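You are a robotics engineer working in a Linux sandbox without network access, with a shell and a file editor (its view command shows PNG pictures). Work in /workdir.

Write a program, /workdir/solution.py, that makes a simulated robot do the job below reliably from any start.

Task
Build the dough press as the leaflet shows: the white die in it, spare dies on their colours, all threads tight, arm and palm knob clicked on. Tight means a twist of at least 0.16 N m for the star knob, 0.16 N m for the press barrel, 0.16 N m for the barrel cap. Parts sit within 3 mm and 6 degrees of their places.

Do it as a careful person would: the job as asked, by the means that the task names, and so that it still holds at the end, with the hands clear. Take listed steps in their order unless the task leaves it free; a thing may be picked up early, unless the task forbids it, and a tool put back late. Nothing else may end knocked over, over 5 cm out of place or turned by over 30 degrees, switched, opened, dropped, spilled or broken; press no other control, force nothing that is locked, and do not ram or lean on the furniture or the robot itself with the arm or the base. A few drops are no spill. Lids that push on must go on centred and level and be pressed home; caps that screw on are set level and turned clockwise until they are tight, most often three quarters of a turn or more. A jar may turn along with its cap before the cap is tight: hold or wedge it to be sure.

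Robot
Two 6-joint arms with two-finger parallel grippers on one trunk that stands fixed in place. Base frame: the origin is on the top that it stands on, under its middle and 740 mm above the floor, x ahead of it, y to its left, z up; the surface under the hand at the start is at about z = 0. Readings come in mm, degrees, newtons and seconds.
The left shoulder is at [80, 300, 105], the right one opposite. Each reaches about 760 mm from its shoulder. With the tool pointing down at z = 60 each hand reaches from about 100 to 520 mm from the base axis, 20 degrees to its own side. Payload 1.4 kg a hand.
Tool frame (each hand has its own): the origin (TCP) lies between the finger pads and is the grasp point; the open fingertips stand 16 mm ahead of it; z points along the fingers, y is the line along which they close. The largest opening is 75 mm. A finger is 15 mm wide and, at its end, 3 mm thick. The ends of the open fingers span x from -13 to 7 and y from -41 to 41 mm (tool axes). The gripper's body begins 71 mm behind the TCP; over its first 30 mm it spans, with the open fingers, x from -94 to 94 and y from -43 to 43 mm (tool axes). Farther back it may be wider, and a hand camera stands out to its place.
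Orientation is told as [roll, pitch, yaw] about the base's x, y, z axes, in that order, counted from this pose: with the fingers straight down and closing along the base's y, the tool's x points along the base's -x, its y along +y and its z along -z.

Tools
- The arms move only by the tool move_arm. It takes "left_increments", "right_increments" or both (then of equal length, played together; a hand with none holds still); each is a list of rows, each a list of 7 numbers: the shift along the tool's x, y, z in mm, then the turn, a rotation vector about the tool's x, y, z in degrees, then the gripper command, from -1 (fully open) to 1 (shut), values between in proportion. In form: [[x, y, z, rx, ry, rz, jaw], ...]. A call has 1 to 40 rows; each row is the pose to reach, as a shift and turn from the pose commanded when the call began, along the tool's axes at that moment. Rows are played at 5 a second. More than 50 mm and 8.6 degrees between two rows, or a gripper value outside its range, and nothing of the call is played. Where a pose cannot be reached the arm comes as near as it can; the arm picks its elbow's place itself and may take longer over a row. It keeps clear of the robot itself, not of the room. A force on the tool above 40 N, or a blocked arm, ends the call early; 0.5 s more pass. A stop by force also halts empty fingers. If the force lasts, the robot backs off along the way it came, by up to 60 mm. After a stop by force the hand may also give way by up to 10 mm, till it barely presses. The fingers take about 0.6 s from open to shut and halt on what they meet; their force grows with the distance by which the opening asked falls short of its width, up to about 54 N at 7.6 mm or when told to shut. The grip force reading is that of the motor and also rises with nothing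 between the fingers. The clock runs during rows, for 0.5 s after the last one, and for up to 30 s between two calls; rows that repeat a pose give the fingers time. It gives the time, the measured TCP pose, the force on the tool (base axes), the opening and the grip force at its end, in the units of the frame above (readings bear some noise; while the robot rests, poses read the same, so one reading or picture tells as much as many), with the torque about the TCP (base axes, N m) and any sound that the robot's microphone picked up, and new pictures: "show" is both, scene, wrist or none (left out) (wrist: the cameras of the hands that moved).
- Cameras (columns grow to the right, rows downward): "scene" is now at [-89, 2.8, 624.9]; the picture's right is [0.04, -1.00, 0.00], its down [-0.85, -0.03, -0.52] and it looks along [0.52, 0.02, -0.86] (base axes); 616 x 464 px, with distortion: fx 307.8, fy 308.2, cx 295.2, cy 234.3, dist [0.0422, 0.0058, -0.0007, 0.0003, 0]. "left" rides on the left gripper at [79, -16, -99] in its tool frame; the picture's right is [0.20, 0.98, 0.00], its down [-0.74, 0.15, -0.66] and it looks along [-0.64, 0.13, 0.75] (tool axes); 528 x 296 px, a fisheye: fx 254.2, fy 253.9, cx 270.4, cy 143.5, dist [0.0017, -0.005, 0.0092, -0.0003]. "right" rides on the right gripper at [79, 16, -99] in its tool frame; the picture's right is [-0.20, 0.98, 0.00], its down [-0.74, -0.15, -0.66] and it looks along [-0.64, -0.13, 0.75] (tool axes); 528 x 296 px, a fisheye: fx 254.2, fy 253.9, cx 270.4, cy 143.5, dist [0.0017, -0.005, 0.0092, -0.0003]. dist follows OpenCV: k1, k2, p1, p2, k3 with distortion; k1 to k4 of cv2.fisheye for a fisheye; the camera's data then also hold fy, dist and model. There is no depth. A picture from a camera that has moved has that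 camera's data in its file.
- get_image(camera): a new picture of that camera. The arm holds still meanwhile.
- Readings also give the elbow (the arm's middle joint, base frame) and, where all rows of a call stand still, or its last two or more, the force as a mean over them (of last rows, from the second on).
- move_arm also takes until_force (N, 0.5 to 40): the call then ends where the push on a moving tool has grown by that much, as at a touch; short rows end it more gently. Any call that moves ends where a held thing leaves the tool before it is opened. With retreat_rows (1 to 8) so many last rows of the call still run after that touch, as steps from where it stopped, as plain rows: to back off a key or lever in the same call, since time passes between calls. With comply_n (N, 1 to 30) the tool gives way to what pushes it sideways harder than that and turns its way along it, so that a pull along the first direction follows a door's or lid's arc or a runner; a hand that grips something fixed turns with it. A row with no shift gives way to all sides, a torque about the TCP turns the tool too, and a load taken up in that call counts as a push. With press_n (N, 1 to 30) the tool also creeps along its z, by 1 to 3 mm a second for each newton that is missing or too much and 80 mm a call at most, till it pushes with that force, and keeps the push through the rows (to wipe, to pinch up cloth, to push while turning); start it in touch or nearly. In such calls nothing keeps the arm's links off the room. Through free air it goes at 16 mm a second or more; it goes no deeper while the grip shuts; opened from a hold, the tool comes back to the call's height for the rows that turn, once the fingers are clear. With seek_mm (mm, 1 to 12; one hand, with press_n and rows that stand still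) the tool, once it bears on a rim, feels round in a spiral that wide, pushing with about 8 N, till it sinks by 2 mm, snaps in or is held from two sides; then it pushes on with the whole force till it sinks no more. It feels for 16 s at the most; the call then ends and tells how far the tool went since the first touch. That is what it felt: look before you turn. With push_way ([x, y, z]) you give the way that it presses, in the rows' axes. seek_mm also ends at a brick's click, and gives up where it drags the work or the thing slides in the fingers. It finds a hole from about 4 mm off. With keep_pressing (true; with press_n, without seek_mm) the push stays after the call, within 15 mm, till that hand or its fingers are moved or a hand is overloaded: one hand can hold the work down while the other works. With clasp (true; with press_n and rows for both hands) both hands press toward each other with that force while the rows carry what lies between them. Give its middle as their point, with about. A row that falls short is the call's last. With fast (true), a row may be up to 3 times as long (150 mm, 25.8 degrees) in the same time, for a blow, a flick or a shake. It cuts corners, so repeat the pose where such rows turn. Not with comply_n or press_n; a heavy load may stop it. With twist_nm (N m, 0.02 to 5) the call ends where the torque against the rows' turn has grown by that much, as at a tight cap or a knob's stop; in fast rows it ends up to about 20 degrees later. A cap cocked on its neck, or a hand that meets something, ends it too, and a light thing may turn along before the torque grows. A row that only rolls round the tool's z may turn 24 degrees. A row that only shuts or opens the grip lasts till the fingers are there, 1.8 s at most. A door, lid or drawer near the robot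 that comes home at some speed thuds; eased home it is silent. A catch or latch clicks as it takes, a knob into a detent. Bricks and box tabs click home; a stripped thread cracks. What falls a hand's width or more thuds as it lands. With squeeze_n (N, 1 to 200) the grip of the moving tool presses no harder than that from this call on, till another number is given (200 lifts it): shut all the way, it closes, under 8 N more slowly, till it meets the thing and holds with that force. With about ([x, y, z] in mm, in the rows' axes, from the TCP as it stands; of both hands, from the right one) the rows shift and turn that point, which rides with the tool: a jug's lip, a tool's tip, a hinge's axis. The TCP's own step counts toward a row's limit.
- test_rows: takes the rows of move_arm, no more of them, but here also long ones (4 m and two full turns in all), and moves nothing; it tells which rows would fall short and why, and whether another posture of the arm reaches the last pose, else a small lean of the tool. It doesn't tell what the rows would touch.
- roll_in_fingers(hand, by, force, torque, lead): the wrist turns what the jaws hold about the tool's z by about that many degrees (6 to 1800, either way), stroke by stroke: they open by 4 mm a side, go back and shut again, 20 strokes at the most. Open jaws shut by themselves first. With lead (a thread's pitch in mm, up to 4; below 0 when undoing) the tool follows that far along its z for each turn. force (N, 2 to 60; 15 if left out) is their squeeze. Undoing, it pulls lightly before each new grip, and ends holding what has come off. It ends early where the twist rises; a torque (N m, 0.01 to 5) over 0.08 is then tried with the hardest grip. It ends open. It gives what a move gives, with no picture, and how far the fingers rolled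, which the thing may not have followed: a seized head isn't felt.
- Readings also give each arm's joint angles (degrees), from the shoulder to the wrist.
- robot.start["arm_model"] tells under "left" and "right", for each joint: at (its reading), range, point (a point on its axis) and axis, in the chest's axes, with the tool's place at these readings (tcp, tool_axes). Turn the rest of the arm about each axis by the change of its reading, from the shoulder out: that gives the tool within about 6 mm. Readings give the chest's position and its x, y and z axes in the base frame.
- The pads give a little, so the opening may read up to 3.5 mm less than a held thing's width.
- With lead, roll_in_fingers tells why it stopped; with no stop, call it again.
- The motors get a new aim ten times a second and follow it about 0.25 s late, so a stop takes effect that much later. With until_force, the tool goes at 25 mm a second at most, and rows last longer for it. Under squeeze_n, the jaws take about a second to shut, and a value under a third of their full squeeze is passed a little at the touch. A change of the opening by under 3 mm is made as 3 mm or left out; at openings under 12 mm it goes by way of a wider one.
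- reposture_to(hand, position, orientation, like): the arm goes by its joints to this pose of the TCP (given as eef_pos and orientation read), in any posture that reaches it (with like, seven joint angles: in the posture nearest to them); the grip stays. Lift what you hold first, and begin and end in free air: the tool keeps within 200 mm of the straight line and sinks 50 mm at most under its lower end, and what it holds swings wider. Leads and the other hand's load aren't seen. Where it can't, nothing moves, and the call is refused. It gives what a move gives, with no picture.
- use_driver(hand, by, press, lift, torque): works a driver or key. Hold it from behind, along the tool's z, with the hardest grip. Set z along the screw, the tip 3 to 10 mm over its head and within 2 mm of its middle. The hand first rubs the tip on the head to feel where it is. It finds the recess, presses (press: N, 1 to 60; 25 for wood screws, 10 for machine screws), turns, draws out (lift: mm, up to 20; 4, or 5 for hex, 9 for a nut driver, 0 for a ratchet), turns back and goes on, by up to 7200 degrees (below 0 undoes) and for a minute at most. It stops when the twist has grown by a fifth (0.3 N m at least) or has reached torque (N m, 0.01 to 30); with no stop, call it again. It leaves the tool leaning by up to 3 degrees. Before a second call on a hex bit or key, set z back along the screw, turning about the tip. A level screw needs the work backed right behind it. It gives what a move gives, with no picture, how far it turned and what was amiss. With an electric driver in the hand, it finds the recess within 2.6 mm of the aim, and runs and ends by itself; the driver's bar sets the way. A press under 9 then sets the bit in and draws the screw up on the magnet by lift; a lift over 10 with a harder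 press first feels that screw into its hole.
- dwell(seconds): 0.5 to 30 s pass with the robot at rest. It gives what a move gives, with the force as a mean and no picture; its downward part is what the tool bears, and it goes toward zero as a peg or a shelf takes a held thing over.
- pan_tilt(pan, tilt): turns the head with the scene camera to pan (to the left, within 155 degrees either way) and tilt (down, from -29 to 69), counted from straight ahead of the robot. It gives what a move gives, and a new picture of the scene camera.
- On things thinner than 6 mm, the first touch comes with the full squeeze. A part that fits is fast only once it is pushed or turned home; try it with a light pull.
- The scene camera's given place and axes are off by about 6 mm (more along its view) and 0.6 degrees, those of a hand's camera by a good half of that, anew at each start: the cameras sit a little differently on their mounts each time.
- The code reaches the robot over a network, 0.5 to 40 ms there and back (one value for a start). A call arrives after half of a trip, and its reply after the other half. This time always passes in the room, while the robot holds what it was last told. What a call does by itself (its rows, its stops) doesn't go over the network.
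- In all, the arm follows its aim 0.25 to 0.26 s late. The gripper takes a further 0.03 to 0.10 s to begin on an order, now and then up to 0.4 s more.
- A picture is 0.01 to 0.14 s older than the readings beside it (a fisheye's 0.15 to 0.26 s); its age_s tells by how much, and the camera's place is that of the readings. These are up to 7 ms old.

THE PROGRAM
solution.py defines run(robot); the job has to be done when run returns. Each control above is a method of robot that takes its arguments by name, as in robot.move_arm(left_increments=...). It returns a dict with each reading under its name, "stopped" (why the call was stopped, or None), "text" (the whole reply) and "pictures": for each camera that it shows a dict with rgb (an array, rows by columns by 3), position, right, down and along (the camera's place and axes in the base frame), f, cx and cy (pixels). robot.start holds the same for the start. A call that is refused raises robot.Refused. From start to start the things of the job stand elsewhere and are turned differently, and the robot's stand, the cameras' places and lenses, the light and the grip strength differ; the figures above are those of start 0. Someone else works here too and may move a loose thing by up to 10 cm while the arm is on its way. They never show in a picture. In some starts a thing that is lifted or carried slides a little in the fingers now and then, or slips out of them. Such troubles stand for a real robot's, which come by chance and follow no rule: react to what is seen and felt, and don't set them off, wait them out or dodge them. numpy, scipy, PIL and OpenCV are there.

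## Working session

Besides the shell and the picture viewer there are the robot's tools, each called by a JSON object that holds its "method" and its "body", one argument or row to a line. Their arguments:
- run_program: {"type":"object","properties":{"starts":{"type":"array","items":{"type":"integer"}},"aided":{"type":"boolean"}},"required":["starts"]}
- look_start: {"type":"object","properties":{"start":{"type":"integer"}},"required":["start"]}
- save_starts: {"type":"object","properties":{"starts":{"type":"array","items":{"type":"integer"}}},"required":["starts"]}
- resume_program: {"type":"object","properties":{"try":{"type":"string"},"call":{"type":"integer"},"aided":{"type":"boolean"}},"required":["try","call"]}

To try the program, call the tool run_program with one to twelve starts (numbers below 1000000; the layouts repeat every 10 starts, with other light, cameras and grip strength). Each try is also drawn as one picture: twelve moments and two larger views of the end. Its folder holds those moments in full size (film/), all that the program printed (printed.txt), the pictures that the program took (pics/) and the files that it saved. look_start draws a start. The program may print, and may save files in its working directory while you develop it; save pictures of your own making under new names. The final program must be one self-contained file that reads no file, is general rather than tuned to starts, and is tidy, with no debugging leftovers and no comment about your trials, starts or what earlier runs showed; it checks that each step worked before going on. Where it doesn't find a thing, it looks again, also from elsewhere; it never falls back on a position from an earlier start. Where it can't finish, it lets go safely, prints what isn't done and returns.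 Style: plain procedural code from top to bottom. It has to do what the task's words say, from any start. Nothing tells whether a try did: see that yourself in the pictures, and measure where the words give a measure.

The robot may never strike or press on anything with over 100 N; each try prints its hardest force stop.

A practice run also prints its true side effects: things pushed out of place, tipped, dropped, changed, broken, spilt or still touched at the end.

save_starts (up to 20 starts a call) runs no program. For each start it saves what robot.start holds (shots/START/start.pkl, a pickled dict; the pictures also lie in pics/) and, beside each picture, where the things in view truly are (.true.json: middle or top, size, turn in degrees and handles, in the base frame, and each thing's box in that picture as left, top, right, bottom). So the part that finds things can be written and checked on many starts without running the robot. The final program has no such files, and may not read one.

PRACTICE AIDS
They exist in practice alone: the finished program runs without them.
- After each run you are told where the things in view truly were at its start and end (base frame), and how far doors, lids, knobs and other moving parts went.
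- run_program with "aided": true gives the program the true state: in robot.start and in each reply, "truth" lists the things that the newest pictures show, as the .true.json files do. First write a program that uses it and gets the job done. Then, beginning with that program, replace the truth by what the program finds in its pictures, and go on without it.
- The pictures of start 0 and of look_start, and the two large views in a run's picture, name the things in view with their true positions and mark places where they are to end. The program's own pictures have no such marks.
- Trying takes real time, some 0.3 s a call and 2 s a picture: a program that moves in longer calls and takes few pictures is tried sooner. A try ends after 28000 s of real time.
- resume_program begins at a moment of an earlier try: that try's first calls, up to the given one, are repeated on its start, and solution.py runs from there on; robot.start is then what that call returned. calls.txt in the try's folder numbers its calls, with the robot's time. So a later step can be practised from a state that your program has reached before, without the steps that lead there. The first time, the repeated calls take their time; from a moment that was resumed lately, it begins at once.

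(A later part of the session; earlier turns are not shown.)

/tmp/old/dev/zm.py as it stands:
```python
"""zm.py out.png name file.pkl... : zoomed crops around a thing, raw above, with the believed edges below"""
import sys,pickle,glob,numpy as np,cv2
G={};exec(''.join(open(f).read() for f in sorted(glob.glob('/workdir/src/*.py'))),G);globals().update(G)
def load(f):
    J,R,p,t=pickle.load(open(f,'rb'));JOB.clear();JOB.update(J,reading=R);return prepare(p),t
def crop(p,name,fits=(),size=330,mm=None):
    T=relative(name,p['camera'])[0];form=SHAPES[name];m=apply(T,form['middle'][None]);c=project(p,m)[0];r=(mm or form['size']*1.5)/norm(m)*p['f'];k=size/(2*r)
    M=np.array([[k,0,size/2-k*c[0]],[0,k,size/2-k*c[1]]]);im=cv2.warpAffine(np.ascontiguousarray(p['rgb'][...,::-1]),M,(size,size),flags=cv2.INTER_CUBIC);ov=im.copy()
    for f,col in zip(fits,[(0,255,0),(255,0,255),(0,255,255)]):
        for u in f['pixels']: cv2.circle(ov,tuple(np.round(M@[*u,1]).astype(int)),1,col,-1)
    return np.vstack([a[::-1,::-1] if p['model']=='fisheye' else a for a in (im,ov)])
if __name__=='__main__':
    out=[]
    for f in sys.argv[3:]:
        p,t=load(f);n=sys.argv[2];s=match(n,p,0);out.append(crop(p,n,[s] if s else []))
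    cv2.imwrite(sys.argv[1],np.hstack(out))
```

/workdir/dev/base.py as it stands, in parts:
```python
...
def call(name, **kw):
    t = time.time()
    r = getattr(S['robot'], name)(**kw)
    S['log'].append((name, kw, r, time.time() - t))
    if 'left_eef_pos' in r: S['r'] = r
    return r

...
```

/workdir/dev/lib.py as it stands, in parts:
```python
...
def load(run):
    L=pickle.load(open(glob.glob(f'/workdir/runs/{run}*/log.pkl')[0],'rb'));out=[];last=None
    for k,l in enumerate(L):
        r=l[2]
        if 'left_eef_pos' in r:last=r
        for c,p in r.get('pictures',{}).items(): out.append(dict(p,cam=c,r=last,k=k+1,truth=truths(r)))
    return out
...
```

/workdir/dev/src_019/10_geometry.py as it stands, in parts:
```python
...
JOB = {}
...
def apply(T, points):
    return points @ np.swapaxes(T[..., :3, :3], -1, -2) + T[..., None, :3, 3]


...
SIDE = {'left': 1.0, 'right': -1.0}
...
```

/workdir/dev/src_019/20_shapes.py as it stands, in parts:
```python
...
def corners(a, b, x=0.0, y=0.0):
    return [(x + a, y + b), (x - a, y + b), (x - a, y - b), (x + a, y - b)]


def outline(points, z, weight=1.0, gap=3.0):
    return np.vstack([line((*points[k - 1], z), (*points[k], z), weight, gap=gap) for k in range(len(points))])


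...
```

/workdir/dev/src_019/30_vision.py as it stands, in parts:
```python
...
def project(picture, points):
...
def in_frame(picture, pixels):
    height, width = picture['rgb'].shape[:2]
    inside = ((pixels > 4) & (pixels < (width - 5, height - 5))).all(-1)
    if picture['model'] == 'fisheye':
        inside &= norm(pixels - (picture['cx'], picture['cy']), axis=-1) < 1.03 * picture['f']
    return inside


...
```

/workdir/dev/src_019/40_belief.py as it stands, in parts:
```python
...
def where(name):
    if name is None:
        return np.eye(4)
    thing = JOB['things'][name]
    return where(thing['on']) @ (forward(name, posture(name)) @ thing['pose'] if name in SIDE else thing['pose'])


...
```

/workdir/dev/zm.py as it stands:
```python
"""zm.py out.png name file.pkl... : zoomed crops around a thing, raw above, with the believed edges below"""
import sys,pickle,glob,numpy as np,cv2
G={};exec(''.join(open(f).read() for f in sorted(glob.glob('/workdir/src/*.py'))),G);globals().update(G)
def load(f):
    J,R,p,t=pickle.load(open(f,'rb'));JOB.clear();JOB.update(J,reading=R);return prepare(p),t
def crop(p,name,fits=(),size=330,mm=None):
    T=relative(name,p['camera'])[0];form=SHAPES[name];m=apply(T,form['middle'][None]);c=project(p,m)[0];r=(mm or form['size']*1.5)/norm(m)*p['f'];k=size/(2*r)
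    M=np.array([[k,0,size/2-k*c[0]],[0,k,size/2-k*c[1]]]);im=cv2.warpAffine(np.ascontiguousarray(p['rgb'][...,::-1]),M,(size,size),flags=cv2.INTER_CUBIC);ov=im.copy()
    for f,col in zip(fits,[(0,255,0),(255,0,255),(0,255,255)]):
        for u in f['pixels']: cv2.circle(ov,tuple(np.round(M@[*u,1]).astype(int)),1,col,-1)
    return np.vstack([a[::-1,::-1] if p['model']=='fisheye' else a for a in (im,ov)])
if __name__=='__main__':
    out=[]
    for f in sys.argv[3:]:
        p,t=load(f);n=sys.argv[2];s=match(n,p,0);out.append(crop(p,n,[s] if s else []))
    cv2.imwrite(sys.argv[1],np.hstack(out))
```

{"method": "run_program", "body": {
  "starts": [210,211,213,214],
  "aided": true
}}

```text
start 210: the program ran to its end; ended at 712 s after 424 calls; force stops 0; side effects: none; picture: runs/021_start210/film.png
truly, at the start (base frame, mm): dough press stand middle [238.0, 96.0, 60.0], turned -88.0 degrees; green press die middle [331.0, 491.0, 14.0], turned -66.0 degrees; white press die middle [462.0, 448.0, 6.0], turned -173.0 degrees; red press die middle [363.0, 167.0, 6.0], turned -2.0 degrees; blue press die middle [377.0, 312.0, 14.0], turned 180.0 degrees; yellow press die middle [260.0, 379.0, 14.0], turned -180.0 degrees; steel drip cup middle [180.0, 439.0, 25.0], turned -180.0 degrees; cleaning pin middle [183.0, 297.0, 39.0], turned -180.0 degrees; press plunger middle [151.0, -258.0, 66.0], turned -74.0 degrees; press arm middle [333.0, -152.0, 18.0], turned -86.0 degrees; star knob middle [426.0, -310.0, 10.0], turned 154.0 degrees; press barrel middle [245.0, -115.0, 51.0], turned -176.0 degrees; barrel cap middle [194.0, -407.0, 8.0], turned 175.0 degrees; palm knob middle [170.0, -137.0, 25.0], turned -160.0 degrees; die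 board middle [260.0, 379.0, 15.0], turned -90.0 degrees; dough press leaflet middle [530.0, 125.0, 133.0], turned -90.0 degrees
truly, at the end (base frame, mm): dough press stand middle [238.0, 96.0, 60.0], turned -88.0 degrees; green press die middle [196.0, 62.0, 18.0], turned -155.0 degrees; white press die middle [462.0, 448.0, 6.0], turned -173.0 degrees; red press die middle [192.0, 193.0, 18.0], turned 149.0 degrees; blue press die middle [199.0, -3.0, 18.0], turned -159.0 degrees; yellow press die middle [195.0, 128.0, 18.0], turned 75.0 degrees; steel drip cup middle [274.0, 67.0, 29.0], turned 72.0 degrees; cleaning pin middle [286.0, -14.0, 48.0], turned 92.0 degrees; press plunger middle [151.0, -258.0, 66.0], turned -74.0 degrees; press arm middle [273.0, 104.0, 105.0], turned -88.0 degrees; star knob middle [272.0, 157.0, 117.0], turned -119.0 degrees; press barrel middle [245.0, -116.0, 51.0], turned -176.0 degrees; barrel cap middle [194.0, -407.0, 8.0], turned 175.0 degrees; palm knob middle [170.0, -137.0, 25.0], turned -160.0 degrees
[179] TROUBLE ('press arm',) the press arm slipped out of the fingers
[409] TROUBLE ('white die',) found no way to lay back the napkin
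[418] TROUBLE ('white die',) found no way to lay back the napkin
[420] TROUBLE ('white die',) found no way to lay back the napkin
[422] TROUBLE ('white die',) found no way to lay back the napkin
[424] TROUBLE ('white die',) found no way to lay back the napkin
[424] :2])
    ~~~~~~~~~~~^^^^^^^^^^^^^^^^^^^^^
  File "solution.py", line 1936, in g
    r=f(*a,**k);log('<<',name,*w,show(r));return r
  File "solution.py", line 1426, in fold_napkin
    raise RuntimeError('found no way to lay back the napkin')
RuntimeError: found no way to lay back the napkin

During handling of the above exception, another exception occurred:

Traceback (most recent call last):
  File "solution.py", line 1903, in run
    try: f(robot)
         ~^^^^^^^
  File "solution.py", line 1841, in run
    going = persist(fit_part, to_do[0])
  File "solution.py", line 1814, in persist
    if attempt(action, *arguments):
       ~~~~~~~^^^^^^^^^^^^^^^^^^^^
  File "solution.py", line 1951, in attempt
    if DEV['troubles']>DEV.get('most',99): raise Exception('too many troubles')
                                           ^^^^^^^^^^^^^^^^^^^^^^^^^^^^^^^^^^^^
Exception: too many troubles

[424] real 1208 s, sim 712 s, cpu 108 s

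start 211: the program ran to its end; ended at 222 s after 122 calls; force stops 0; side effects: none; picture: runs/021_start211/film.png
truly, at the start (base frame, mm): dough press stand middle [233.0, 76.0, 60.0], turned -90.0 degrees; green press die middle [274.0, 502.0, 14.0], turned 163.0 degrees; white press die middle [361.0, 187.0, 6.0], turned -29.0 degrees; red press die middle [349.0, 378.0, 14.0], turned 107.0 degrees; blue press die middle [508.0, 375.0, 7.0], turned -45.0 degrees; yellow press die middle [260.0, 379.0, 14.0], turned -180.0 degrees; steel drip cup middle [417.0, 588.0, 17.0], turned 47.0 degrees; cleaning pin middle [183.0, 297.0, 39.0], turned -180.0 degrees; press plunger middle [368.0, -33.0, 58.0], turned -30.0 degrees; press arm middle [283.0, -128.0, 18.0], turned -13.0 degrees; star knob middle [1.0, -123.0, 10.0], turned 173.0 degrees; press barrel middle [398.0, -435.0, 29.0], turned -47.0 degrees; barrel cap middle [159.0, -403.0, 8.0], turned -2.0 degrees; palm knob middle [92.0, -57.0, 17.0], turned -101.0 degrees; die board middle [260.0, 379.0, 15.0], turned -90.0 degrees; press parts board middle [260.0, -206.0, 4.0], turned -90.0 degrees
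truly, at the end (base frame, mm): dough press stand middle [233.0, 76.0, 60.0], turned -90.0 degrees; green press die middle [192.0, 44.0, 18.0], turned 82.0 degrees; white press die middle [361.0, 187.0, 6.0], turned -29.0 degrees; red press die middle [192.0, 176.0, 18.0], turned -64.0 degrees; blue press die middle [508.0, 375.0, 7.0], turned -45.0 degrees; yellow press die middle [192.0, 109.0, 18.0], turned 79.0 degrees; steel drip cup middle [417.0, 588.0, 17.0], turned 47.0 degrees; cleaning pin middle [183.0, 297.0, 39.0], turned 180.0 degrees; press plunger middle [368.0, -33.0, 58.0], turned -30.0 degrees; press arm middle [283.0, -128.0, 18.0], turned -13.0 degrees; star knob middle [1.0, -123.0, 10.0], turned 173.0 degrees; press barrel middle [398.0, -435.0, 29.0], turned -47.0 degrees; barrel cap middle [159.0, -403.0, 8.0], turned -2.0 degrees; palm knob middle [92.0, -57.0, 17.0], turned -101.0 degrees
[22] TROUBLE ('red die',) missed the red die
[107] TROUBLE ('blue die',) found no way to lay back the napkin
[116] TROUBLE ('blue die',) found no way to lay back the napkin
[118] TROUBLE ('blue die',) found no way to lay back the napkin
[120] TROUBLE ('blue die',) found no way to lay back the napkin
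[122] TROUBLE ('blue die',) found no way to lay back the napkin
[122] :2])
    ~~~~~~~~~~~^^^^^^^^^^^^^^^^^^^^^
  File "solution.py", line 1936, in g
    r=f(*a,**k);log('<<',name,*w,show(r));return r
  File "solution.py", line 1426, in fold_napkin
    raise RuntimeError('found no way to lay back the napkin')
RuntimeError: found no way to lay back the napkin

During handling of the above exception, another exception occurred:

Traceback (most recent call last):
  File "solution.py", line 1903, in run
    try: f(robot)
         ~^^^^^^^
  File "solution.py", line 1841, in run
    going = persist(fit_part, to_do[0])
  File "solution.py", line 1814, in persist
    if attempt(action, *arguments):
       ~~~~~~~^^^^^^^^^^^^^^^^^^^^
  File "solution.py", line 1951, in attempt
    if DEV['troubles']>DEV.get('most',99): raise Exception('too many troubles')
                                           ^^^^^^^^^^^^^^^^^^^^^^^^^^^^^^^^^^^^
Exception: too many troubles

[122] real 343 s, sim 222 s, cpu 66 s

start 213: the program ran to its end; ended at 175 s after 86 calls; force stops 0; side effects: none; picture: runs/021_start213/film.png
truly, at the start (base frame, mm): dough press stand middle [283.0, 92.0, 60.0], turned -88.0 degrees; green press die middle [593.0, 360.0, 7.0], turned -98.0 degrees; white press die middle [513.0, 376.0, 6.0], turned -136.0 degrees; red press die middle [412.0, 139.0, 6.0], turned -67.0 degrees; blue press die middle [325.0, 604.0, 6.0], turned 25.0 degrees; yellow press die middle [310.0, 379.0, 14.0], turned -180.0 degrees; steel drip cup middle [309.0, 470.0, 25.0], turned 27.0 degrees; cleaning pin middle [233.0, 297.0, 39.0], turned -180.0 degrees; press plunger middle [222.0, -165.0, 66.0], turned -56.0 degrees; press arm middle [337.0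, -149.0, 18.0], turned -67.0 degrees; star knob middle [198.0, -239.0, 18.0], turned -86.0 degrees; press barrel middle [286.0, -414.0, 29.0], turned 22.0 degrees; barrel cap middle [544.0, -305.0, 8.0], turned -142.0 degrees; palm knob middle [497.0, -195.0, 17.0], turned 1.0 degrees; die board middle [310.0, 379.0, 15.0], turned -90.0 degrees; press parts board middle [310.0, -206.0, 4.0], turned -90.0 degrees
truly, at the end (base frame, mm): dough press stand middle [283.0, 92.0, 60.0], turned -88.0 degrees; green press die middle [593.0, 360.0, 7.0], turned -98.0 degrees; white press die middle [513.0, 376.0, 6.0], turned -136.0 degrees; red press die middle [237.0, 188.0, 18.0], turned 125.0 degrees; blue press die middle [325.0, 604.0, 6.0], turned 25.0 degrees; yellow press die middle [240.0, 124.0, 18.0], turned 75.0 degrees; steel drip cup middle [309.0, 470.0, 25.0], turned 27.0 degrees; cleaning pin middle [233.0, 297.0, 39.0], turned -180.0 degrees; press plunger middle [222.0, -165.0, 66.0], turned -56.0 degrees; press arm middle [337.0, -149.0, 18.0], turned -67.0 degrees; star knob middle [198.0, -239.0, 18.0], turned -86.0 degrees; press barrel middle [286.0, -414.0, 29.0], turned 22.0 degrees; barrel cap middle [544.0, -305.0, 8.0], turned -142.0 degrees; palm knob middle [497.0, -195.0, 17.0], turned 1.0 degrees
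[68] TROUBLE ('green die',) found no way to lay back the napkin
[77] TROUBLE ('green die',) found no way to lay back the napkin
[79] TROUBLE ('green die',) found no way to lay back the napkin
[81] TROUBLE ('green die',) found no way to lay back the napkin
[83] TROUBLE ('green die',) found no way to lay back the napkin
not done: green die, blue die, cleaning pin, drip cup, press arm, star knob, white die, barrel, plunger, barrel cap, palm knob
[86] real 274 s, sim 173 s, cpu 64 s

start 214: the program ran to its end; ended at 358 s after 222 calls; force stops 0; side effects: none; picture: runs/021_start214/film.png
truly, at the start (base frame, mm): dough press stand middle [285.0, 93.0, 60.0], turned -94.0 degrees; green press die middle [521.0, 532.0, 6.0], turned 6.0 degrees; white press die middle [422.0, 181.0, 6.0], turned 116.0 degrees; red press die middle [453.0, 400.0, 10.0], turned 170.0 degrees; blue press die middle [306.0, 479.0, 14.0], turned -99.0 degrees; yellow press die middle [310.0, 379.0, 14.0], turned -180.0 degrees; steel drip cup middle [230.0, 439.0, 25.0], turned -180.0 degrees; cleaning pin middle [233.0, 297.0, 39.0], turned -180.0 degrees; press plunger middle [155.0, -258.0, 58.0], turned -173.0 degrees; press arm middle [480.0, -382.0, 10.0], turned -179.0 degrees; star knob middle [263.0, -404.0, 10.0], turned -126.0 degrees; press barrel middle [391.0, -122.0, 37.0], turned 73.0 degrees; barrel cap middle [203.0, -162.0, 16.0], turned 148.0 degrees; palm knob middle [500.0, -193.0, 17.0], turned -153.0 degrees; die board middle [310.0, 379.0, 15.0], turned -90.0 degrees; press parts board middle [319.0, -202.0, 4.0], turned -90.0 degrees
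truly, at the end (base frame, mm): dough press stand middle [286.0, 92.0, 60.0], turned -94.0 degrees; green press die middle [521.0, 532.0, 6.0], turned 6.0 degrees; white press die middle [422.0, 181.0, 6.0], turned 116.0 degrees; red press die middle [251.0, 194.0, 18.0], turned -4.0 degrees; blue press die middle [306.0, 479.0, 14.0], turned -99.0 degrees; yellow press die middle [247.0, 128.0, 18.0], turned 67.0 degrees; steel drip cup middle [230.0, 439.0, 25.0], turned -180.0 degrees; cleaning pin middle [233.0, 297.0, 39.0], turned -180.0 degrees; press plunger middle [155.0, -258.0, 58.0], turned -173.0 degrees; press arm middle [480.0, -382.0, 10.0], turned -179.0 degrees; star knob middle [263.0, -404.0, 10.0], turned -126.0 degrees; press barrel middle [391.0, -122.0, 37.0], turned 73.0 degrees; barrel cap middle [203.0, -162.0, 16.0], turned 148.0 degrees; palm knob middle [500.0, -193.0, 17.0], turned -153.0 degrees; die board middle [310.0, 379.0, 15.0], turned -90.0 degrees; green checked napkin middle [602.0, 500.0, 26.0], its own corners [[610.0, 513.0, 1.0], [547.0, 564.0, 1.0], [547.0, 460.0, 33.0], [701.0, 497.0, 27.0]], 18% lying open
[82] TROUBLE ('red die',) the red die does not go in
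[149] TROUBLE ('red die',) the red die does not go in
[222] "solution.py", line 1451, in seek
    watch(hand, point, [], near=270)
    ~~~~~^^^^^^^^^^^^^^^^^^^^^^^^^^^
  File "solution.py", line 1936, in g
    r=f(*a,**k);log('<<',name,*w,show(r));return r
  File "solution.py", line 677, in watch
    sights, gaps = unit(point - eyes[:, :3, 3]), room(hand, q, 75, others=others)
                                                 ~~~~^^^^^^^^^^^^^^^^^^^^^^^^^^^^
  File "solution.py", line 1006, in room
    if abs(centre[1] - np.clip(centre[1], centres[..., 1].min(), centres[..., 1].max())) < 170:
                                          ~~~~~~~~~~~~~~~~~~~^^
    return umr_minimum(a, axis, None, out, keepdims, initial, where)
ValueError: zero-size array to reduction operation minimum which has no identity

[222] real 692 s, sim 358 s, cpu 82 s
```

```bash
cd /workdir/runs; grep -n -B22 -A3 'TROUBLE.*press arm' 021_start210/log.txt | cut -c1-260; echo; grep -n -B16 -A3 'TROUBLE.*missed' 021_start211/log.txt | cut -c1-260
```

```text
400-[169 266s] spot stand right True m 0.75 n 402 s 0.5 d [-0.2 -0.2  0.1  0.   0.   0. ] err [-4.1 -1.1  0.2] tilt 0/0
401-[169 266s] spot drip cup right True m 0.76 n 115 s 2.8 d [-0.  -0.1 -0.6 -0.3 -0.3  0. ] err [-4.1 -1.8  0.1] tilt 1/0
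402-[169 266s]   == STUDY drip cup [ 0.8 -0.6 -0. ] tilt [-0.5 -0.1] sd [0.26, 0.3, 0.34] drip cup c=[274.0, 67.0, 29.0] yaw 72.0 tilt 0 (call 169)
403-[169 266s] << check_seat drip cup left 
404-[169 266s] << fit_part drip cup 
405-[170 266s] spot stand scene True m 0.79 n 240 s 0.1 d [-0.  0. -0.  0. -0. -0.] err [-4.1 -1.1  0.2] tilt 0/0
406-[170 266s] >> fit_part press arm
407-[170 266s] SNAP press arm
408-[170 266s] >> plan press arm
409-[170 266s] << plan press arm ('left', 40, 31.6, None)
410-[170 266s] >> grasp press arm left .
411-[171 274s]    move r 15 {'fast': True} [ 351.7 -302.2  511.9] e [  1. -35.  94.  15.  91.   5.] F [-0.5, 0.9, -5.3] [0.08, 0.09, -0.07] op 75.0 
412-[172 277s]    move l 10 {'fast': True} [317.8 -71.2  51.1] e [ 50.  21. 100.  25.  70. -27.] F [0.8, -0.4, 2.8] [0.15, 0.03, 0.1] op 74.9 
413-[173 277s] spot press arm left  True m 0.74 n 390 s 0.9 d [-1.4 -0.7 -1.1  0.8 -0.8 -0.7] err [-6.4 -2.  -0.2] tilt 0/0
414-[174 278s]    move l 5 {'fast': False} [321.7 -81.9  45.6] e [ 50.  23. 101.  21.  69. -27.] F [1.4, -0.9, 2.7] [0.12, 0.02, 0.08] op 74.9 
415-[175 280s]    move l 6 {'fast': False} [318.9 -92.2  27.1] e [ 52.  25. 101.  18.  70. -26.] F [-3.6, 6.8, -0.4] [0.09, 0.04, -0.11] op 74.9 
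416-[176 281s]    move l 3 {'fast': False} [322.9 -92.9  24.9] e [ 52.  26. 100.  18.  70. -26.] F [-3.6, 6.5, 0.9] [0.05, 0.1, -0.09] op 74.9 
417-[177 282s]    move l 1 {'fast': False, 'squeeze_n': 200} [324.6 -95.5  26.5] e [ 52.  27.  99.  18.  70. -26.] F [-3.3, 4.7, 0.5] [0.0, 0.06, -0.04] op 31.5 
418-[177 282s] << grasp press arm left . True
419-[178 284s]    move l 5 {'fast': False} [325.4 -95.7  48.9] e [ 51.  26.  95.  24.  70. -26.] F [-0.1, 1.7, -5.9] [-0.05, -0.06, -0.11] op 31.5 
420-[178 284s] >> line_up press arm left
421-[179 287s]    move l 13 {'fast': False} [386.4   5.5 134.2] e [ 36.  11.  98.  33.  65. -38.] F [0.4, 0.2, 1.0] [0.01, 0.01, 0.03] op 0.0 stopped in row 5 (left hand): the held thing left the tool; the commanded pose is now the measured one
422:[179 287s] TROUBLE ('press arm',) the press arm slipped out of the fingers
423-[179 287s] >> withdraw left
424-[180 288s]    repo l 0  [385.4   3.4 134.3] e [ 36.  11.  98.  33.  65. -38.] F [0.1, 0.3, 0.1] [0.02, 0.0, -0.02] op 0.0 
425-[181 288s]    move l 1 {'fast': False} [385.2   3.1 134.3] e [ 36.  11.  98.  33.  65. -38.] F [-2.0, 1.4, -0.7] [-0.02, 0.0, 0.04] op 0.0 

37-[14 42s] << watch left . . left camera 200 True
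38-[15 42s] spot stand left  True m 0.80 n 685 s 2.9 d [ 6.9 -5.  -0.1  0.  -2.2 -0. ] err [-1.2 -2.   0.2] tilt 0/0
39-[15 42s] spot left board left  True m 0.90 n 78 s 1.4 d [-0.7 -0.2 -0.8 -0.1 -0.   0.2] 
40-[15 42s] << calibrate left 
41-[16 42s] spot stand scene True m 0.81 n 443 s 0.3 d [-0.1  0.   0.  -0.   0.  -0. ] err [-1.1 -1.9  0.2] tilt 0/0
42-[16 42s] >> fit_part red die
43-[16 42s] SNAP red die
44-[16 42s] >> plan red die
45-[16 42s] << plan red die ('left', 0, 46, None)
46-[16 42s] >> grasp red die left .
47-[17 48s]    move l 16 {'fast': True} [345.6 378.4  53.7] e [-15.  18. 101.  63.  92.   4.] F [2.0, -0.4, 2.0] [0.08, -0.01, 0.08] op 75.1 
48-[18 48s] spot red die left  True m 0.87 n 68 s 0.9 d [ 1.9  1.9  0.7  0.4 -1.2 -0. ] err [ 0.7 -2.1  0.1] tilt 1/0
49-[19 49s]    move l 5 {'fast': False} [349.3 374.4  40. ] e [-15.  18. 104.  58.  92.   4.] F [1.1, 1.4, 2.1] [0.07, 0.1, 0.1] op 66.0 
50-[20 51s]    move l 4 {'fast': False} [350.8 375.7  34. ] e [-15.  18. 104.  57.  92.   4.] F [0.8, 1.4, 2.2] [0.01, 0.04, -0.01] op 66.0 
51-[21 52s]    move l 3 {'fast': False} [347.8 376.7  29.6] e [-15.  18. 105.  56.  92.   4.] F [1.2, -0.1, 2.5] [0.04, 0.08, 0.04] op 66.0 
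52-[22 53s]    move l 1 {'fast': False, 'squeeze_n': 200} [347.8 375.5  27.8] e [-15.  18. 106.  56.  92.   4.] F [1.7, 0.5, 2.5] [0.06, 0.07, 0.08] op 0.0 
53:[22 53s] TROUBLE ('red die',) missed the red die
54-[22 53s] >> withdraw left
55-[23 54s]    move l 1 {'fast': False} [347.6 375.4  28. ] e [-15.  18. 106.  56.  92.   4.] F [0.3, -0.6, -0.5] [0.04, 0.01, -0.02] op 0.0 
56-[24 55s]    move l 1 {'fast': False, 'squeeze_n': 200} [347.5 375.3  27.8] e [-15.  18. 106.  56.  92.   4.] F [-1.3, -0.3, 0.2] [-0.01, -0.03, 0.02] op 18.0 
```

```bash
cd /workdir/runs; grep -n 'STUDY\|want\|TROUBLE\|>> \|spot red' 021_start214/log.txt | cut -c1-210 | head -90
```

```text
5:[0 0s] >> survey
20:[7 23s] >> calibrate right
21:[7 23s] >> watch right . . . 260
26:[9 28s] >> watch right . . right camera 200
32:[11 31s] >> calibrate left
34:[12 36s] >> watch left . . . 260
39:[14 40s] >> watch left . . left camera 200
46:[17 43s] >> fit_part red die
48:[17 43s] >> plan red die
50:[17 43s] >> grasp red die left .
52:[19 49s] spot red die left  True m 0.82 n 69 s 1.4 d [-0.7  6.1  0.9  1.   1.1 -2.2] err [-7.8  9.   0.4] tilt 11/12
59:[24 56s] >> line_up red die left
61:[25 61s] >> watch right . . left camera
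65:[27 66s] spot red die left  True m 0.74 n 53 s 0.2 d [ 0.8  0.1 -0.1 -0.  -0.2  0. ] err [-4.8  5.   0.7] tilt 1/1
67:[28 66s] spot red die right True m 0.83 n 49 s 0.6 d [ 0.3 -0.  -0.2  0.3  0.3 -0.2] err [-4.5  5.3  0.5] tilt 1/1
68:[28 66s]   == STUDY red die [-2.1 -4.9 19.1] tilt [0.5 1. ] sd [0.48, 0.39, 0.38] red die c=[245.0, 197.0, 37.0] yaw 168.0 tilt 1 (call 28)
70:[28 66s] >> feel_in red die left 90.0 4 1.3
72:[29 68s]       want [-0. -0.  7.] got [-1.5 -4.3 17.3] tilt [0.2 0.3] f 0 lead [ 0.1  2.3  1.9 -4.8  0.7  1.1]
74:[30 68s] spot red die left  True m 0.75 n 52 s 0.3 d [ 0.1  0.  -0.  -0.1 -0.2  0.1] err [-4.7  4.7 -0. ] tilt 0/1
76:[31 68s] spot red die right True m 0.81 n 46 s 0.6 d [-0.1  0.   0.1  0.1  0.3 -0. ] err [-4.7  5.8  0.1] tilt 0/1
77:[31 68s]   == STUDY red die [-1.6 -4.1 17.8] tilt [0.  0.3] sd [0.39, 0.32, 0.31] red die c=[246.0, 196.0, 36.0] yaw 168.0 tilt 1 (call 31)
79:[32 70s]       want [-0. -0.  6.] got [-1.7 -3.5 14.2] tilt [0.1 0.1] f 0 lead [ 0.1  3.2  2.7 -4.5  0.7  1.4]
81:[33 71s]       want [-0. -0.  6.] got [-1.3 -3.  13.3] tilt [-0.2 -0.3] f 0 lead [ 0.1  3.5  2.5 -3.9  0.8  1.7]
83:[34 74s]       want [-0.  -0.  -0.5] got [-0.6 -1.4 11.5] tilt [-0.6 -1.1] f [ 0.   0.  -0.3] lead [ 0.3  4.5  2.9 -4.3  0.9  1.4]
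85:[35 74s] spot red die left  True m 0.80 n 52 s 0.4 d [-0.   0.   0.  -0.1 -0.3  0. ] err [-4.9  6.6 -2.1] tilt 2/2
87:[36 74s] spot red die right True m 0.74 n 46 s 1.1 d [ 0.   0.   0.3  0.1  0.2 -0. ] err [-4.5  6.  -1.5] tilt 2/2
88:[36 74s]   == STUDY red die [ 0.4 -0.4 13.4] tilt [-0.8 -1.9] sd [0.46, 0.34, 0.34] red die c=[249.0, 194.0, 33.0] yaw 168.0 tilt 2 (call 36)
90:[37 78s]       want [ 0.   0.  11.4] got [-1.  -3.7 18.3] tilt [0.  0.3] f [ 0.5  0.6 -1. ] lead [-0.2  3.   0.3 -2.4  1.8  1.1]
92:[38 78s] spot red die right True m 0.83 n 47 s 0.4 d [-0.1 -0.  -0.3  0.  -0.1  0. ] err [-3.5  5.5  0.2] tilt 1/1
93:[38 78s]   == STUDY red die [-1.1 -3.8 18.1] tilt [0.  0.3] sd [0.47, 0.48, 0.34] red die c=[245.0, 196.0, 36.0] yaw 168.0 tilt 1 (call 38)
95:[39 80s]       want [-1.4  0.6 16.1] got [-2.4 -3.7 20.1] tilt [0.3 0.4] f [ 1.  0. -1.] lead [-0.7  2.7 -0.3 -4.9  1.4  0.1]
97:[40 80s] spot red die right True m 0.82 n 48 s 3.0 d [-0.4  0.  -1.   0.1  0.2  0. ] err [-4.5  5.9  0.4] tilt 1/1
98:[40 80s]   == STUDY red die [-2.5 -4.  19.3] tilt [0.5 0.5] sd [0.5, 0.58, 0.34] red die c=[246.0, 197.0, 37.0] yaw 167.0 tilt 1 (call 40)
100:[41 83s]       want [ 1.4 -0.6 17.3] got [-1.  -4.8 19.9] tilt [0.1 0.6] f [ 0.9 -1.3 -1. ] lead [ 0.3  2.4  0.9 -5.5 -0.6  1.3]
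102:[42 83s] spot red die right True m 0.82 n 49 s 1.9 d [-0.1 -0.  -0.7  0.3  0.2 -0. ] err [-4.4  5.4  0.4] tilt 1/2
103:[42 83s]   == STUDY red die [-1.  -4.9 19.2] tilt [0.4 0.8] sd [0.49, 0.63, 0.33] red die c=[245.0, 196.0, 37.0] yaw 168.0 tilt 2 (call 42)
105:[43 85s]       want [-1.1  1.3 17.3] got [-0.6 -5.  19.2] tilt [0.2 1. ] f [ 2.2 -0.1 -1. ] lead [-0.7  2.2  0.9 -6.7  0.4 -0.3]
107:[44 85s] spot red die left  True m 0.70 n 52 s 1.9 d [ 0.6  0.   0.7 -0.1 -0.3 -0. ] err [-3.9  5.4 -0.1] tilt 1/2
109:[45 85s] spot red die right True m 0.85 n 49 s 0.2 d [ 0.  -0.  -0.   0.2  0.1 -0. ] err [-3.9  5.4 -0.1] tilt 1/2
110:[45 85s]   == STUDY red die [-1.4 -4.8 18.6] tilt [0.5 0.9] sd [0.37, 0.33, 0.29] red die c=[245.0, 196.0, 37.0] yaw 167.0 tilt 2 (call 45)
112:[46 88s]       want [ 2.1 -0.2 16.6] got [-1.5 -4.8 18.6] tilt [0.4 1. ] f [ 2.3 -2.  -1. ] lead [ 0.4  2.   0.9 -7.9  0.3  1.8]
114:[47 88s] spot red die right True m 0.88 n 48 s 0.2 d [ 0.1 -0.  -0.1  0.1 -0.1 -0. ] err [-3.9  5.5 -0.3] tilt 1/2
115:[47 88s]   == STUDY red die [-1.4 -4.8 18.5] tilt [0.5 0.9] sd [0.41, 0.46, 0.31] red die c=[245.0, 196.0, 37.0] yaw 167.0 tilt 2 (call 47)
117:[48 90s]       want [-2.1  0.2 16.5] got [-1.2 -4.2 18.2] tilt [-0.   0.9] f [ 3.   0.3 -1. ] lead [-0.6  1.8  1.3 -7.2  1.4  0.1]
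119:[49 90s] spot red die right True m 0.89 n 49 s 0.3 d [-0.1  0.   0.1  0.2 -0.   0. ] err [-4.4  5.3 -0.6] tilt 1/2
120:[49 90s]   == STUDY red die [-1.2 -4.3 18.2] tilt [0.2 0.8] sd [0.43, 0.52, 0.32] red die c=[246.0, 196.0, 37.0] yaw 167.0 tilt 2 (call 49)
122:[50 93s]       want [ 1.5 -1.5 16.2] got [-0.2 -4.7 17.7] tilt [0.2 0.6] f [ 2.  -2.3 -1. ] lead [ 0.3  2.1  1.3 -7.2  0.1  1.4]
124:[51 93s] spot red die right True m 0.87 n 48 s 0.5 d [ 0.1 -0.   0.3  0.2  0.2 -0. ] err [-3.9  6.2  0. ] tilt 1/2
125:[51 93s]   == STUDY red die [-0.2 -4.7 17.8] tilt [0.3 0.7] sd [0.46, 0.61, 0.32] red die c=[245.0, 194.0, 36.0] yaw 168.0 tilt 2 (call 51)
127:[52 96s]       want [-2.4 -0.4 15.8] got [-0.4 -3.  16.8] tilt [-0.4  0.2] f [ 2.7  1.3 -1. ] lead [-0.8  2.2  1.4 -5.4  2.2  0.2]
129:[53 96s] spot red die left  True m 0.71 n 52 s 0.4 d [-0.1  0.   0.1 -0.2 -0.1  0. ] err [-4.5  5.4 -0.1] tilt 1/2
131:[54 96s] spot red die right True m 0.81 n 49 s 0.2 d [-0.1  0.   0.1  0.1  0.1  0. ] err [-4.5  5.4 -0.1] tilt 1/2
132:[54 96s]   == STUDY red die [-0.3 -3.3 16.7] tilt [-0.5  0.3] sd [0.35, 0.31, 0.28] red die c=[247.0, 195.0, 35.0] yaw 166.0 tilt 2 (call 54)
134:[55 98s]       want [ 1.7 -2.3 14.7] got [ 2.2 -4.1 16.3] tilt [-0.5  0.2] f [ 1.1 -2.8 -1. ] lead [ 0.4  2.3  1.3 -5.8 -0.2  0.9]
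136:[56 98s] spot red die right True m 0.79 n 48 s 0.3 d [-0.   0.  -0.1  0.1  0.2  0. ] err [-3.5  6.  -0.5] tilt 1/2
137:[56 98s]   == STUDY red die [ 2.2 -4.2 16.3] tilt [-0.5  0.3] sd [0.43, 0.5, 0.3] red die c=[245.0, 192.0, 35.0] yaw 168.0 tilt 2 (call 56)
139:[57 101s]       want [-2.3  1.1 14.3] got [-2.1 -1.4 16. ] tilt [ 0.5 -0.2] f [ 2.4  1.8 -1. ] lead [-1.2  2.5 -0.8 -4.8  3.5  0.4]
141:[58 101s] spot red die right True m 0.77 n 49 s 0.4 d [ 0.   0.   0.2 -0.1  0.2 -0. ] err [-3.6  5.1 -0.6] tilt 1/1
142:[58 101s]   == STUDY red die [-2.1 -1.5 16.2] tilt [ 0.4 -0. ] sd [0.46, 0.52, 0.33] red die c=[248.0, 197.0, 35.0] yaw 166.0 tilt 1 (call 58)
144:[59 103s]       want [ 2.9  0.2 14.2] got [ 1.4 -4.  16.6] tilt [0.  0.5] f [ 0.7 -2.9 -1. ] lead [ 0.3  2.5 -0.8 -6.2 -0.9  1.2]
146:[60 103s] spot red die right True m 0.83 n 48 s 0.3 d [ 0.1 -0.   0.3  0.1 -0.1 -0. ] err [-4.2  5.7  0.1] tilt 1/1
147:[60 103s]   == STUDY red die [ 1.4 -4.  16.9] tilt [0.1 0.4] sd [0.5, 0.65, 0.32] red die c=[246.0, 193.0, 35.0] yaw 168.0 tilt 1 (call 60)
149:[61 106s]       want [-1.7  2.3 14.9] got [-0.3 -2.9 16.8] tilt [-0.2  0.6] f [ 2.8  1.2 -1. ] lead [-0.9  2.4 -0.8 -6.1  1.9  0.4]
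151:[62 106s] spot red die left  True m 0.74 n 51 s 0.6 d [-0.2  0.   0.  -0.2 -0.2 -0. ] err [-4.2  5.4  0. ] tilt 1/1
153:[63 106s] spot red die right True m 0.88 n 49 s 0.1 d [-0.   0.   0.   0.1  0.1  0. ] err [-4.2  5.4  0. ] tilt 1/1
154:[63 106s]   == STUDY red die [-0.3 -3.  16.8] tilt [-0.3  0.5] sd [0.34, 0.3, 0.27] red die c=[247.0, 195.0, 35.0] yaw 166.0 tilt 1 (call 63)
156:[64 109s]       want [ 3.2  0.8 14.8] got [ 1.8 -2.5 17.1] tilt [-0.2  0.4] f [ 2.1 -2.2 -1. ] lead [ 0.3  2.4 -0.9 -7.2  0.4  1.2]
158:[65 109s] spot red die right True m 0.81 n 49 s 0.4 d [-0.1  0.  -0.2  0.1 -0.2  0. ] err [-4.8  5.3 -0.9] tilt 1/1
159:[65 109s]   == STUDY red die [ 1.7 -2.4 16.8] tilt [-0.1  0.1] sd [0.42, 0.45, 0.31] red die c=[248.0, 193.0, 36.0] yaw 168.0 tilt 1 (call 65)
161:[66 112s]       want [-1.8  3.2 14.9] got [-0.9 -0.6 17.1] tilt [-0.2  0.1] f [ 2.6  1.5 -1. ] lead [-0.9  2.6 -0.8 -5.5  2.2  0.6]
163:[67 112s] spot red die right True m 0.81 n 50 s 0.7 d [-0.2  0.  -0.4  0.1 -0.   0. ] err [-3.9  5.9 -1.1] tilt 1/1
164:[67 112s]   == STUDY red die [-1.  -0.7 16.7] tilt [-0.1  0. ] sd [0.43, 0.5, 0.32] red die c=[249.0, 195.0, 36.0] yaw 166.0 tilt 1 (call 67)
166:[68 114s]       want [ 3.  -0.7 14.7] got [ 2.8 -4.9 17.4] tilt [-0.4  0.8] f [-0.2 -3.  -1. ] lead [ 0.6  2.4  1.  -5.2 -0.7  1.3]
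168:[69 114s] spot red die right True m 0.76 n 47 s 0.6 d [-0.1 -0.  -0.2  0.2 -0.2  0. ] err [-3.3  6.3 -0.4] tilt 1/2
169:[69 114s]   == STUDY red die [ 2.8 -5.  17.4] tilt [-0.2  0.6] sd [0.48, 0.65, 0.33] red die c=[244.0, 191.0, 36.0] yaw 168.0 tilt 2 (call 69)
171:[70 117s]       want [-3.   0.7 15.4] got [-1.4 -2.3 17. ] tilt [0.1 0.2] f [ 2.2  2.1 -1. ] lead [-1.1  2.1  1.2 -4.4  4.1  0.7]
173:[71 117s] spot red die left  True m 0.73 n 52 s 0.9 d [ 0.3  0.   0.3 -0.3 -0.  -0. ] err [-3.5  5.3 -0.6] tilt 1/2
175:[72 117s] spot red die right True m 0.76 n 49 s 0.2 d [-0.1  0.   0.   0.1 -0.   0. ] err [-3.5  5.3 -0.6] tilt 1/2
176:[72 117s]   == STUDY red die [-1.2 -2.5 17.2] tilt [-0.2  0.2] sd [0.34, 0.3, 0.28] red die c=[247.0, 196.0, 36.0] yaw 165.0 tilt 2 (call 72)
178:[73 120s]       want [ 1.8 -3.2 15.2] got [ 4.  -4.8 17.3] tilt [-0.6  0.4] f [-1.  -2.8 -1. ] lead [ 0.3  2.   1.6 -3.4 -0.6  0.9]
180:[74 120s] spot red die right True m 0.76 n 46 s 0.7 d [-0.3  0.1 -0.1  0.1 -0.2  0. ] err [-3.3  6.3 -0.5] tilt 1/3
181:[74 120s]   == STUDY red die [ 4.  -5.  17.3] tilt [-0.5  0.2] sd [0.41, 0.5, 0.3] red die c=[244.0, 190.0, 36.0] yaw 168.0 tilt 3 (call 74)
183:[75 123s]       want [-3.6 -0.6 15.3] got [-0.6 -2.4 16.9] tilt [-0.3 -0.1] f [ 1.4  2.2 -1. ] lead [-1.2  2.3  1.7 -2.8  4.   0.5]
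185:[76 123s] spot red die right True m 0.78 n 48 s 0.1 d [-0.1  0.   0.1  0.1 -0.   0. ] err [-3.6  5.7  0.2] tilt 0/2
186:[76 123s]   == STUDY red die [-0.6 -2.5 17. ] tilt [-0.2 -0.1] sd [0.43, 0.5, 0.32] red die c=[247.0, 195.0, 35.0] yaw 165.0 tilt 2 (call 76)
188:[77 125s]       want [ 1.5 -3.8 15. ] got [ 4.1 -4.8 16.8] tilt [-0.8  0.1] f [-1.9 -2.3 -1. ] lead [ 0.4  2.3  2.  -1.5 -0.3  1. ]
190:[78 125s] spot red die right True m 0.82 n 44 s 0.2 d [-0.   0.  -0.   0.1  0.1  0. ] err [-3.2  6.3  0. ] tilt 1/3
191:[78 125s]   == STUDY red die [ 4.  -4.9 16.8] tilt [-0.7  0.3] sd [0.47, 0.63, 0.32] red die c=[244.0, 190.0, 35.0] yaw 168.0 tilt 3 (call 78)
193:[79 128s]       want [-2.7  1.3 14.8] got [-0.8 -2.7 16.7] tilt [-0.2  0.4] f [ 1.8  1.9 -1. ] lead [-1.   2.3 -0.5 -4.   4.2  1.2]
195:[80 128s] spot red die left  True m 0.74 n 52 s 1.1 d [ 0.1 -0.1  0.1 -0.4  0.  -0. ] err [-3.9  5.7 -1. ] tilt 1/2
```

```bash
cd /workdir/runs/021_start214; sed -n 59,72p log.txt | cut -c1-250; ls v04*.jpg; python3 - <<'E'
from PIL import Image
import glob
a=Image.open('v045.jpg');b=Image.open('v044.jpg')
im=Image.new('RGB',(a.width,a.height*2));im.paste(a,(0,0));im.paste(b,(0,a.height));im.save('/tmp/c.png')
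E
```

```text
[24 56s] >> line_up red die left
[25 61s]    move l 14 {'fast': True} [237.5 201.4  53.4] e [ 27. -12. 130.  52.  91.  26.] F [4.2, 0.2, 1.3] [-0.02, -0.01, -0.14] op 44.3 
[25 61s] >> watch right . . left camera
[26 66s]    move r 17 {'fast': True} [160.9  49.8  61.5] e [ 75. -11. 145.  -9.  98.  12.] F [1.4, -0.2, 3.3] [-0.05, 0.12, 0.02] op 74.9 
[26 66s] << watch right . . left camera True
[27 66s] spot stand left  True m 0.86 n 560 s 0.5 d [-0.6  0.  -0.3  0.2  0.2 -0.1] err [-3.1  5.5  0.3] tilt 0/0
[27 66s] spot red die left  True m 0.74 n 53 s 0.2 d [ 0.8  0.1 -0.1 -0.  -0.2  0. ] err [-4.8  5.   0.7] tilt 1/1
[28 66s] spot stand right True m 0.72 n 602 s 2.3 d [-1.6 -0.6 -1.9 -0.5 -0.1  0.2] err [-2.7  5.9  0.2] tilt 0/0
[28 66s] spot red die right True m 0.83 n 49 s 0.6 d [ 0.3 -0.  -0.2  0.3  0.3 -0.2] err [-4.5  5.3  0.5] tilt 1/1
[28 66s]   == STUDY red die [-2.1 -4.9 19.1] tilt [0.5 1. ] sd [0.48, 0.39, 0.38] red die c=[245.0, 197.0, 37.0] yaw 168.0 tilt 1 (call 28)
[28 66s] << line_up red die left 90.0
[28 66s] >> feel_in red die left 90.0 4 1.3
[29 68s]    move l 7 {'fast': False} [237.4 201.9  51. ] e [ 27. -13. 131.  51.  91.  26.] F [-5.1, 3.9, 14.0] [-0.8, -1.4, -0.01] op 44.3 
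[29 68s]       want [-0. -0.  7.] got [-1.5 -4.3 17.3] tilt [0.2 0.3] f 0 lead [ 0.1  2.3  1.9 -4.8  0.7  1.1]
v040.jpg
v042.jpg
v044.jpg
v045.jpg
v047.jpg
v049.jpg
```

View /tmp/c.png

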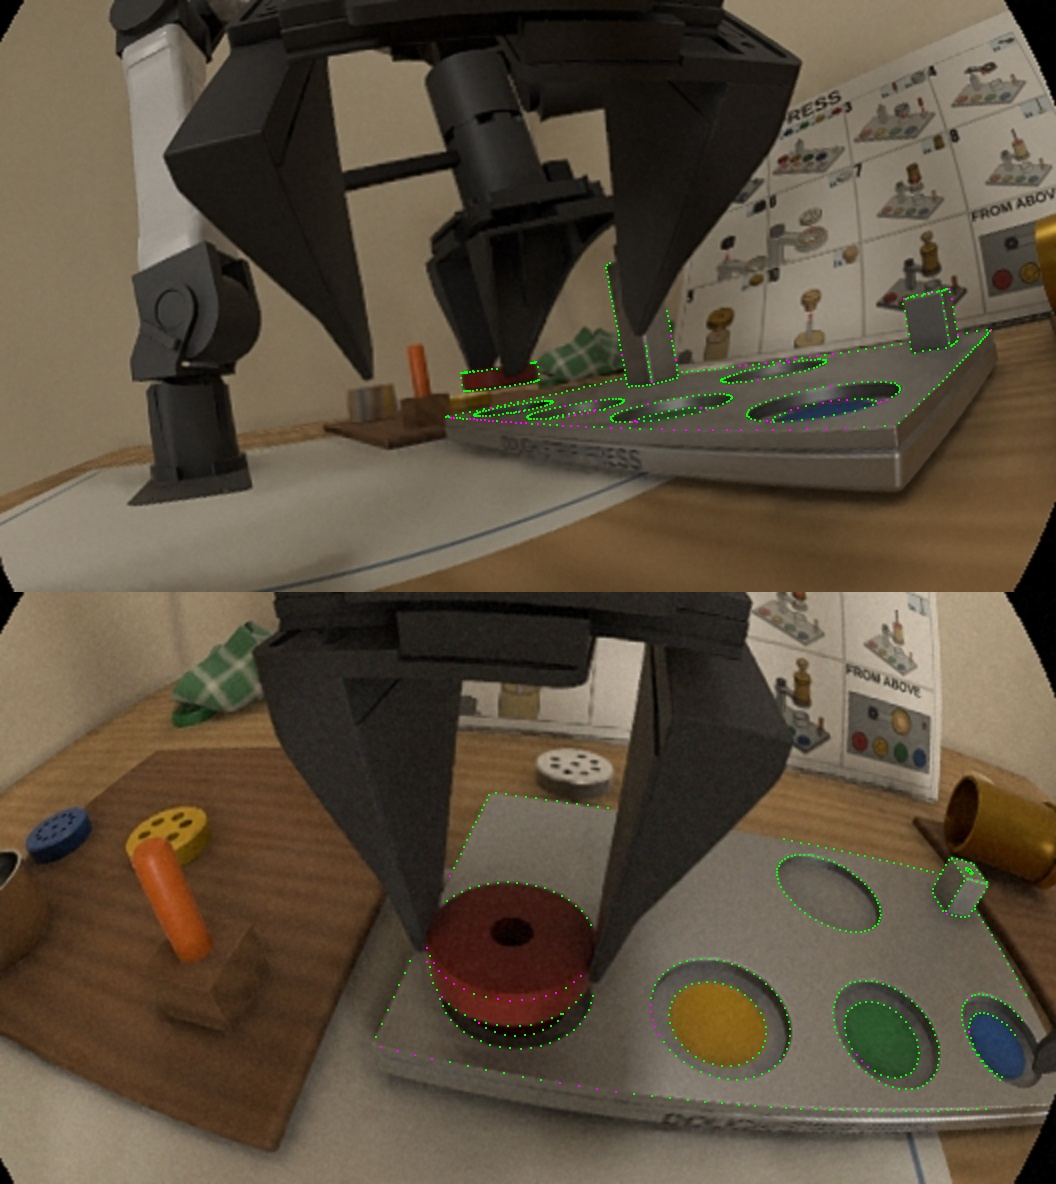

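```bash
cd /workdir/dev; export OMP_NUM_THREADS=1; cat zn.py; cat > hb.py <<'E'
"""overlay hand body model on pictures: hb.py RUN call call..."""
from lib import *
ims=[]
for n in sys.argv[2:]:
    J,R,p,tr=pickle.load(open(f'../runs/{sys.argv[1]}/v{int(n):03d}.pkl','rb'));JOB.clear();JOB.update(J,reading=R)
    cam=p['camera'];k=4
    for h in SIDE:
        if cam.startswith(h): continue
        T=inv(where(cam))@where(h)
        c=project(p,apply(T,np.array([[-40,0,-70.]])))[0]
        if not in_frame(p,c[None])[0] or apply(T,np.array([[-40,0,-70.]]))[0,2]<0: continue
        im=cv2.resize(np.clip((p['rgb'][...,::-1]/255.)**.55*255,0,255).astype(np.uint8),None,fx=k,fy=k,interpolation=cv2.INTER_CUBIC)
        def draw(P,col):
            for u in project(p,apply(T,P)): cv2.circle(im,tuple(np.round((u+.5)*k).astype(int).tolist()),1,col,-1)
        draw(outline(corners(50,43,-44),-71)[:,:3],(0,255,0));draw(outline(corners(37,91,-42),-71,gap=6)[:,:3],(0,0,255))
        x,y=(c*k).astype(int);w=330;im=np.pad(im,((w,w),(w,w),(0,0)))[y+60:y+2*w-60,x:x+2*w]
        ims.append(im[::-1,::-1] if p['model']=='fisheye' else im)
while len(ims)%2: ims.append(ims[0]*0)
cv2.imwrite('/tmp/c.png',np.vstack([np.hstack(ims[i:i+2]) for i in range(0,len(ims),2)]))
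E
grep -n 'spot.* right True' ../runs/021_start210/log.txt | awk -F'[][ ]' '{print $2}' | uniq | tr '\n' ' '; python3 hb.py 021_start210 28 60 100 130 160 169 2>&1 | tail -1
```

```text
import sys;sys.path.insert(0,'dev')
from zm import *
out=[]
for a in sys.argv[2:]:
    n,k=a.rsplit(':',1);p,t=load(f'{sys.argv[1]}/v{int(k):03d}.pkl');spot('stand',p);s=match(n,p,spread(.7,.7));out.append(crop(p,n,[s] if s else [],size=280,mm=min(SHAPES[n]['size']*1.3,55)))
cv2.imwrite('/tmp/c.png',np.hstack(out))
0 8 10 73 76 81 86 99 102 106 111 124 127 132 134 136 138 143 156 159 164 169 197 200 204 207 212 221 225 227 229 238 242 247 251 405 408 FileNotFoundError: [Errno 2] No such file or directory: '../runs/021_start210/v100.pkl'
```

```bash
cd /workdir/dev; export OMP_NUM_THREADS=1; python3 hb.py 021_start210 73 99 124 156 197 238 2>&1 | tail -1
```

```text
(no output)
```

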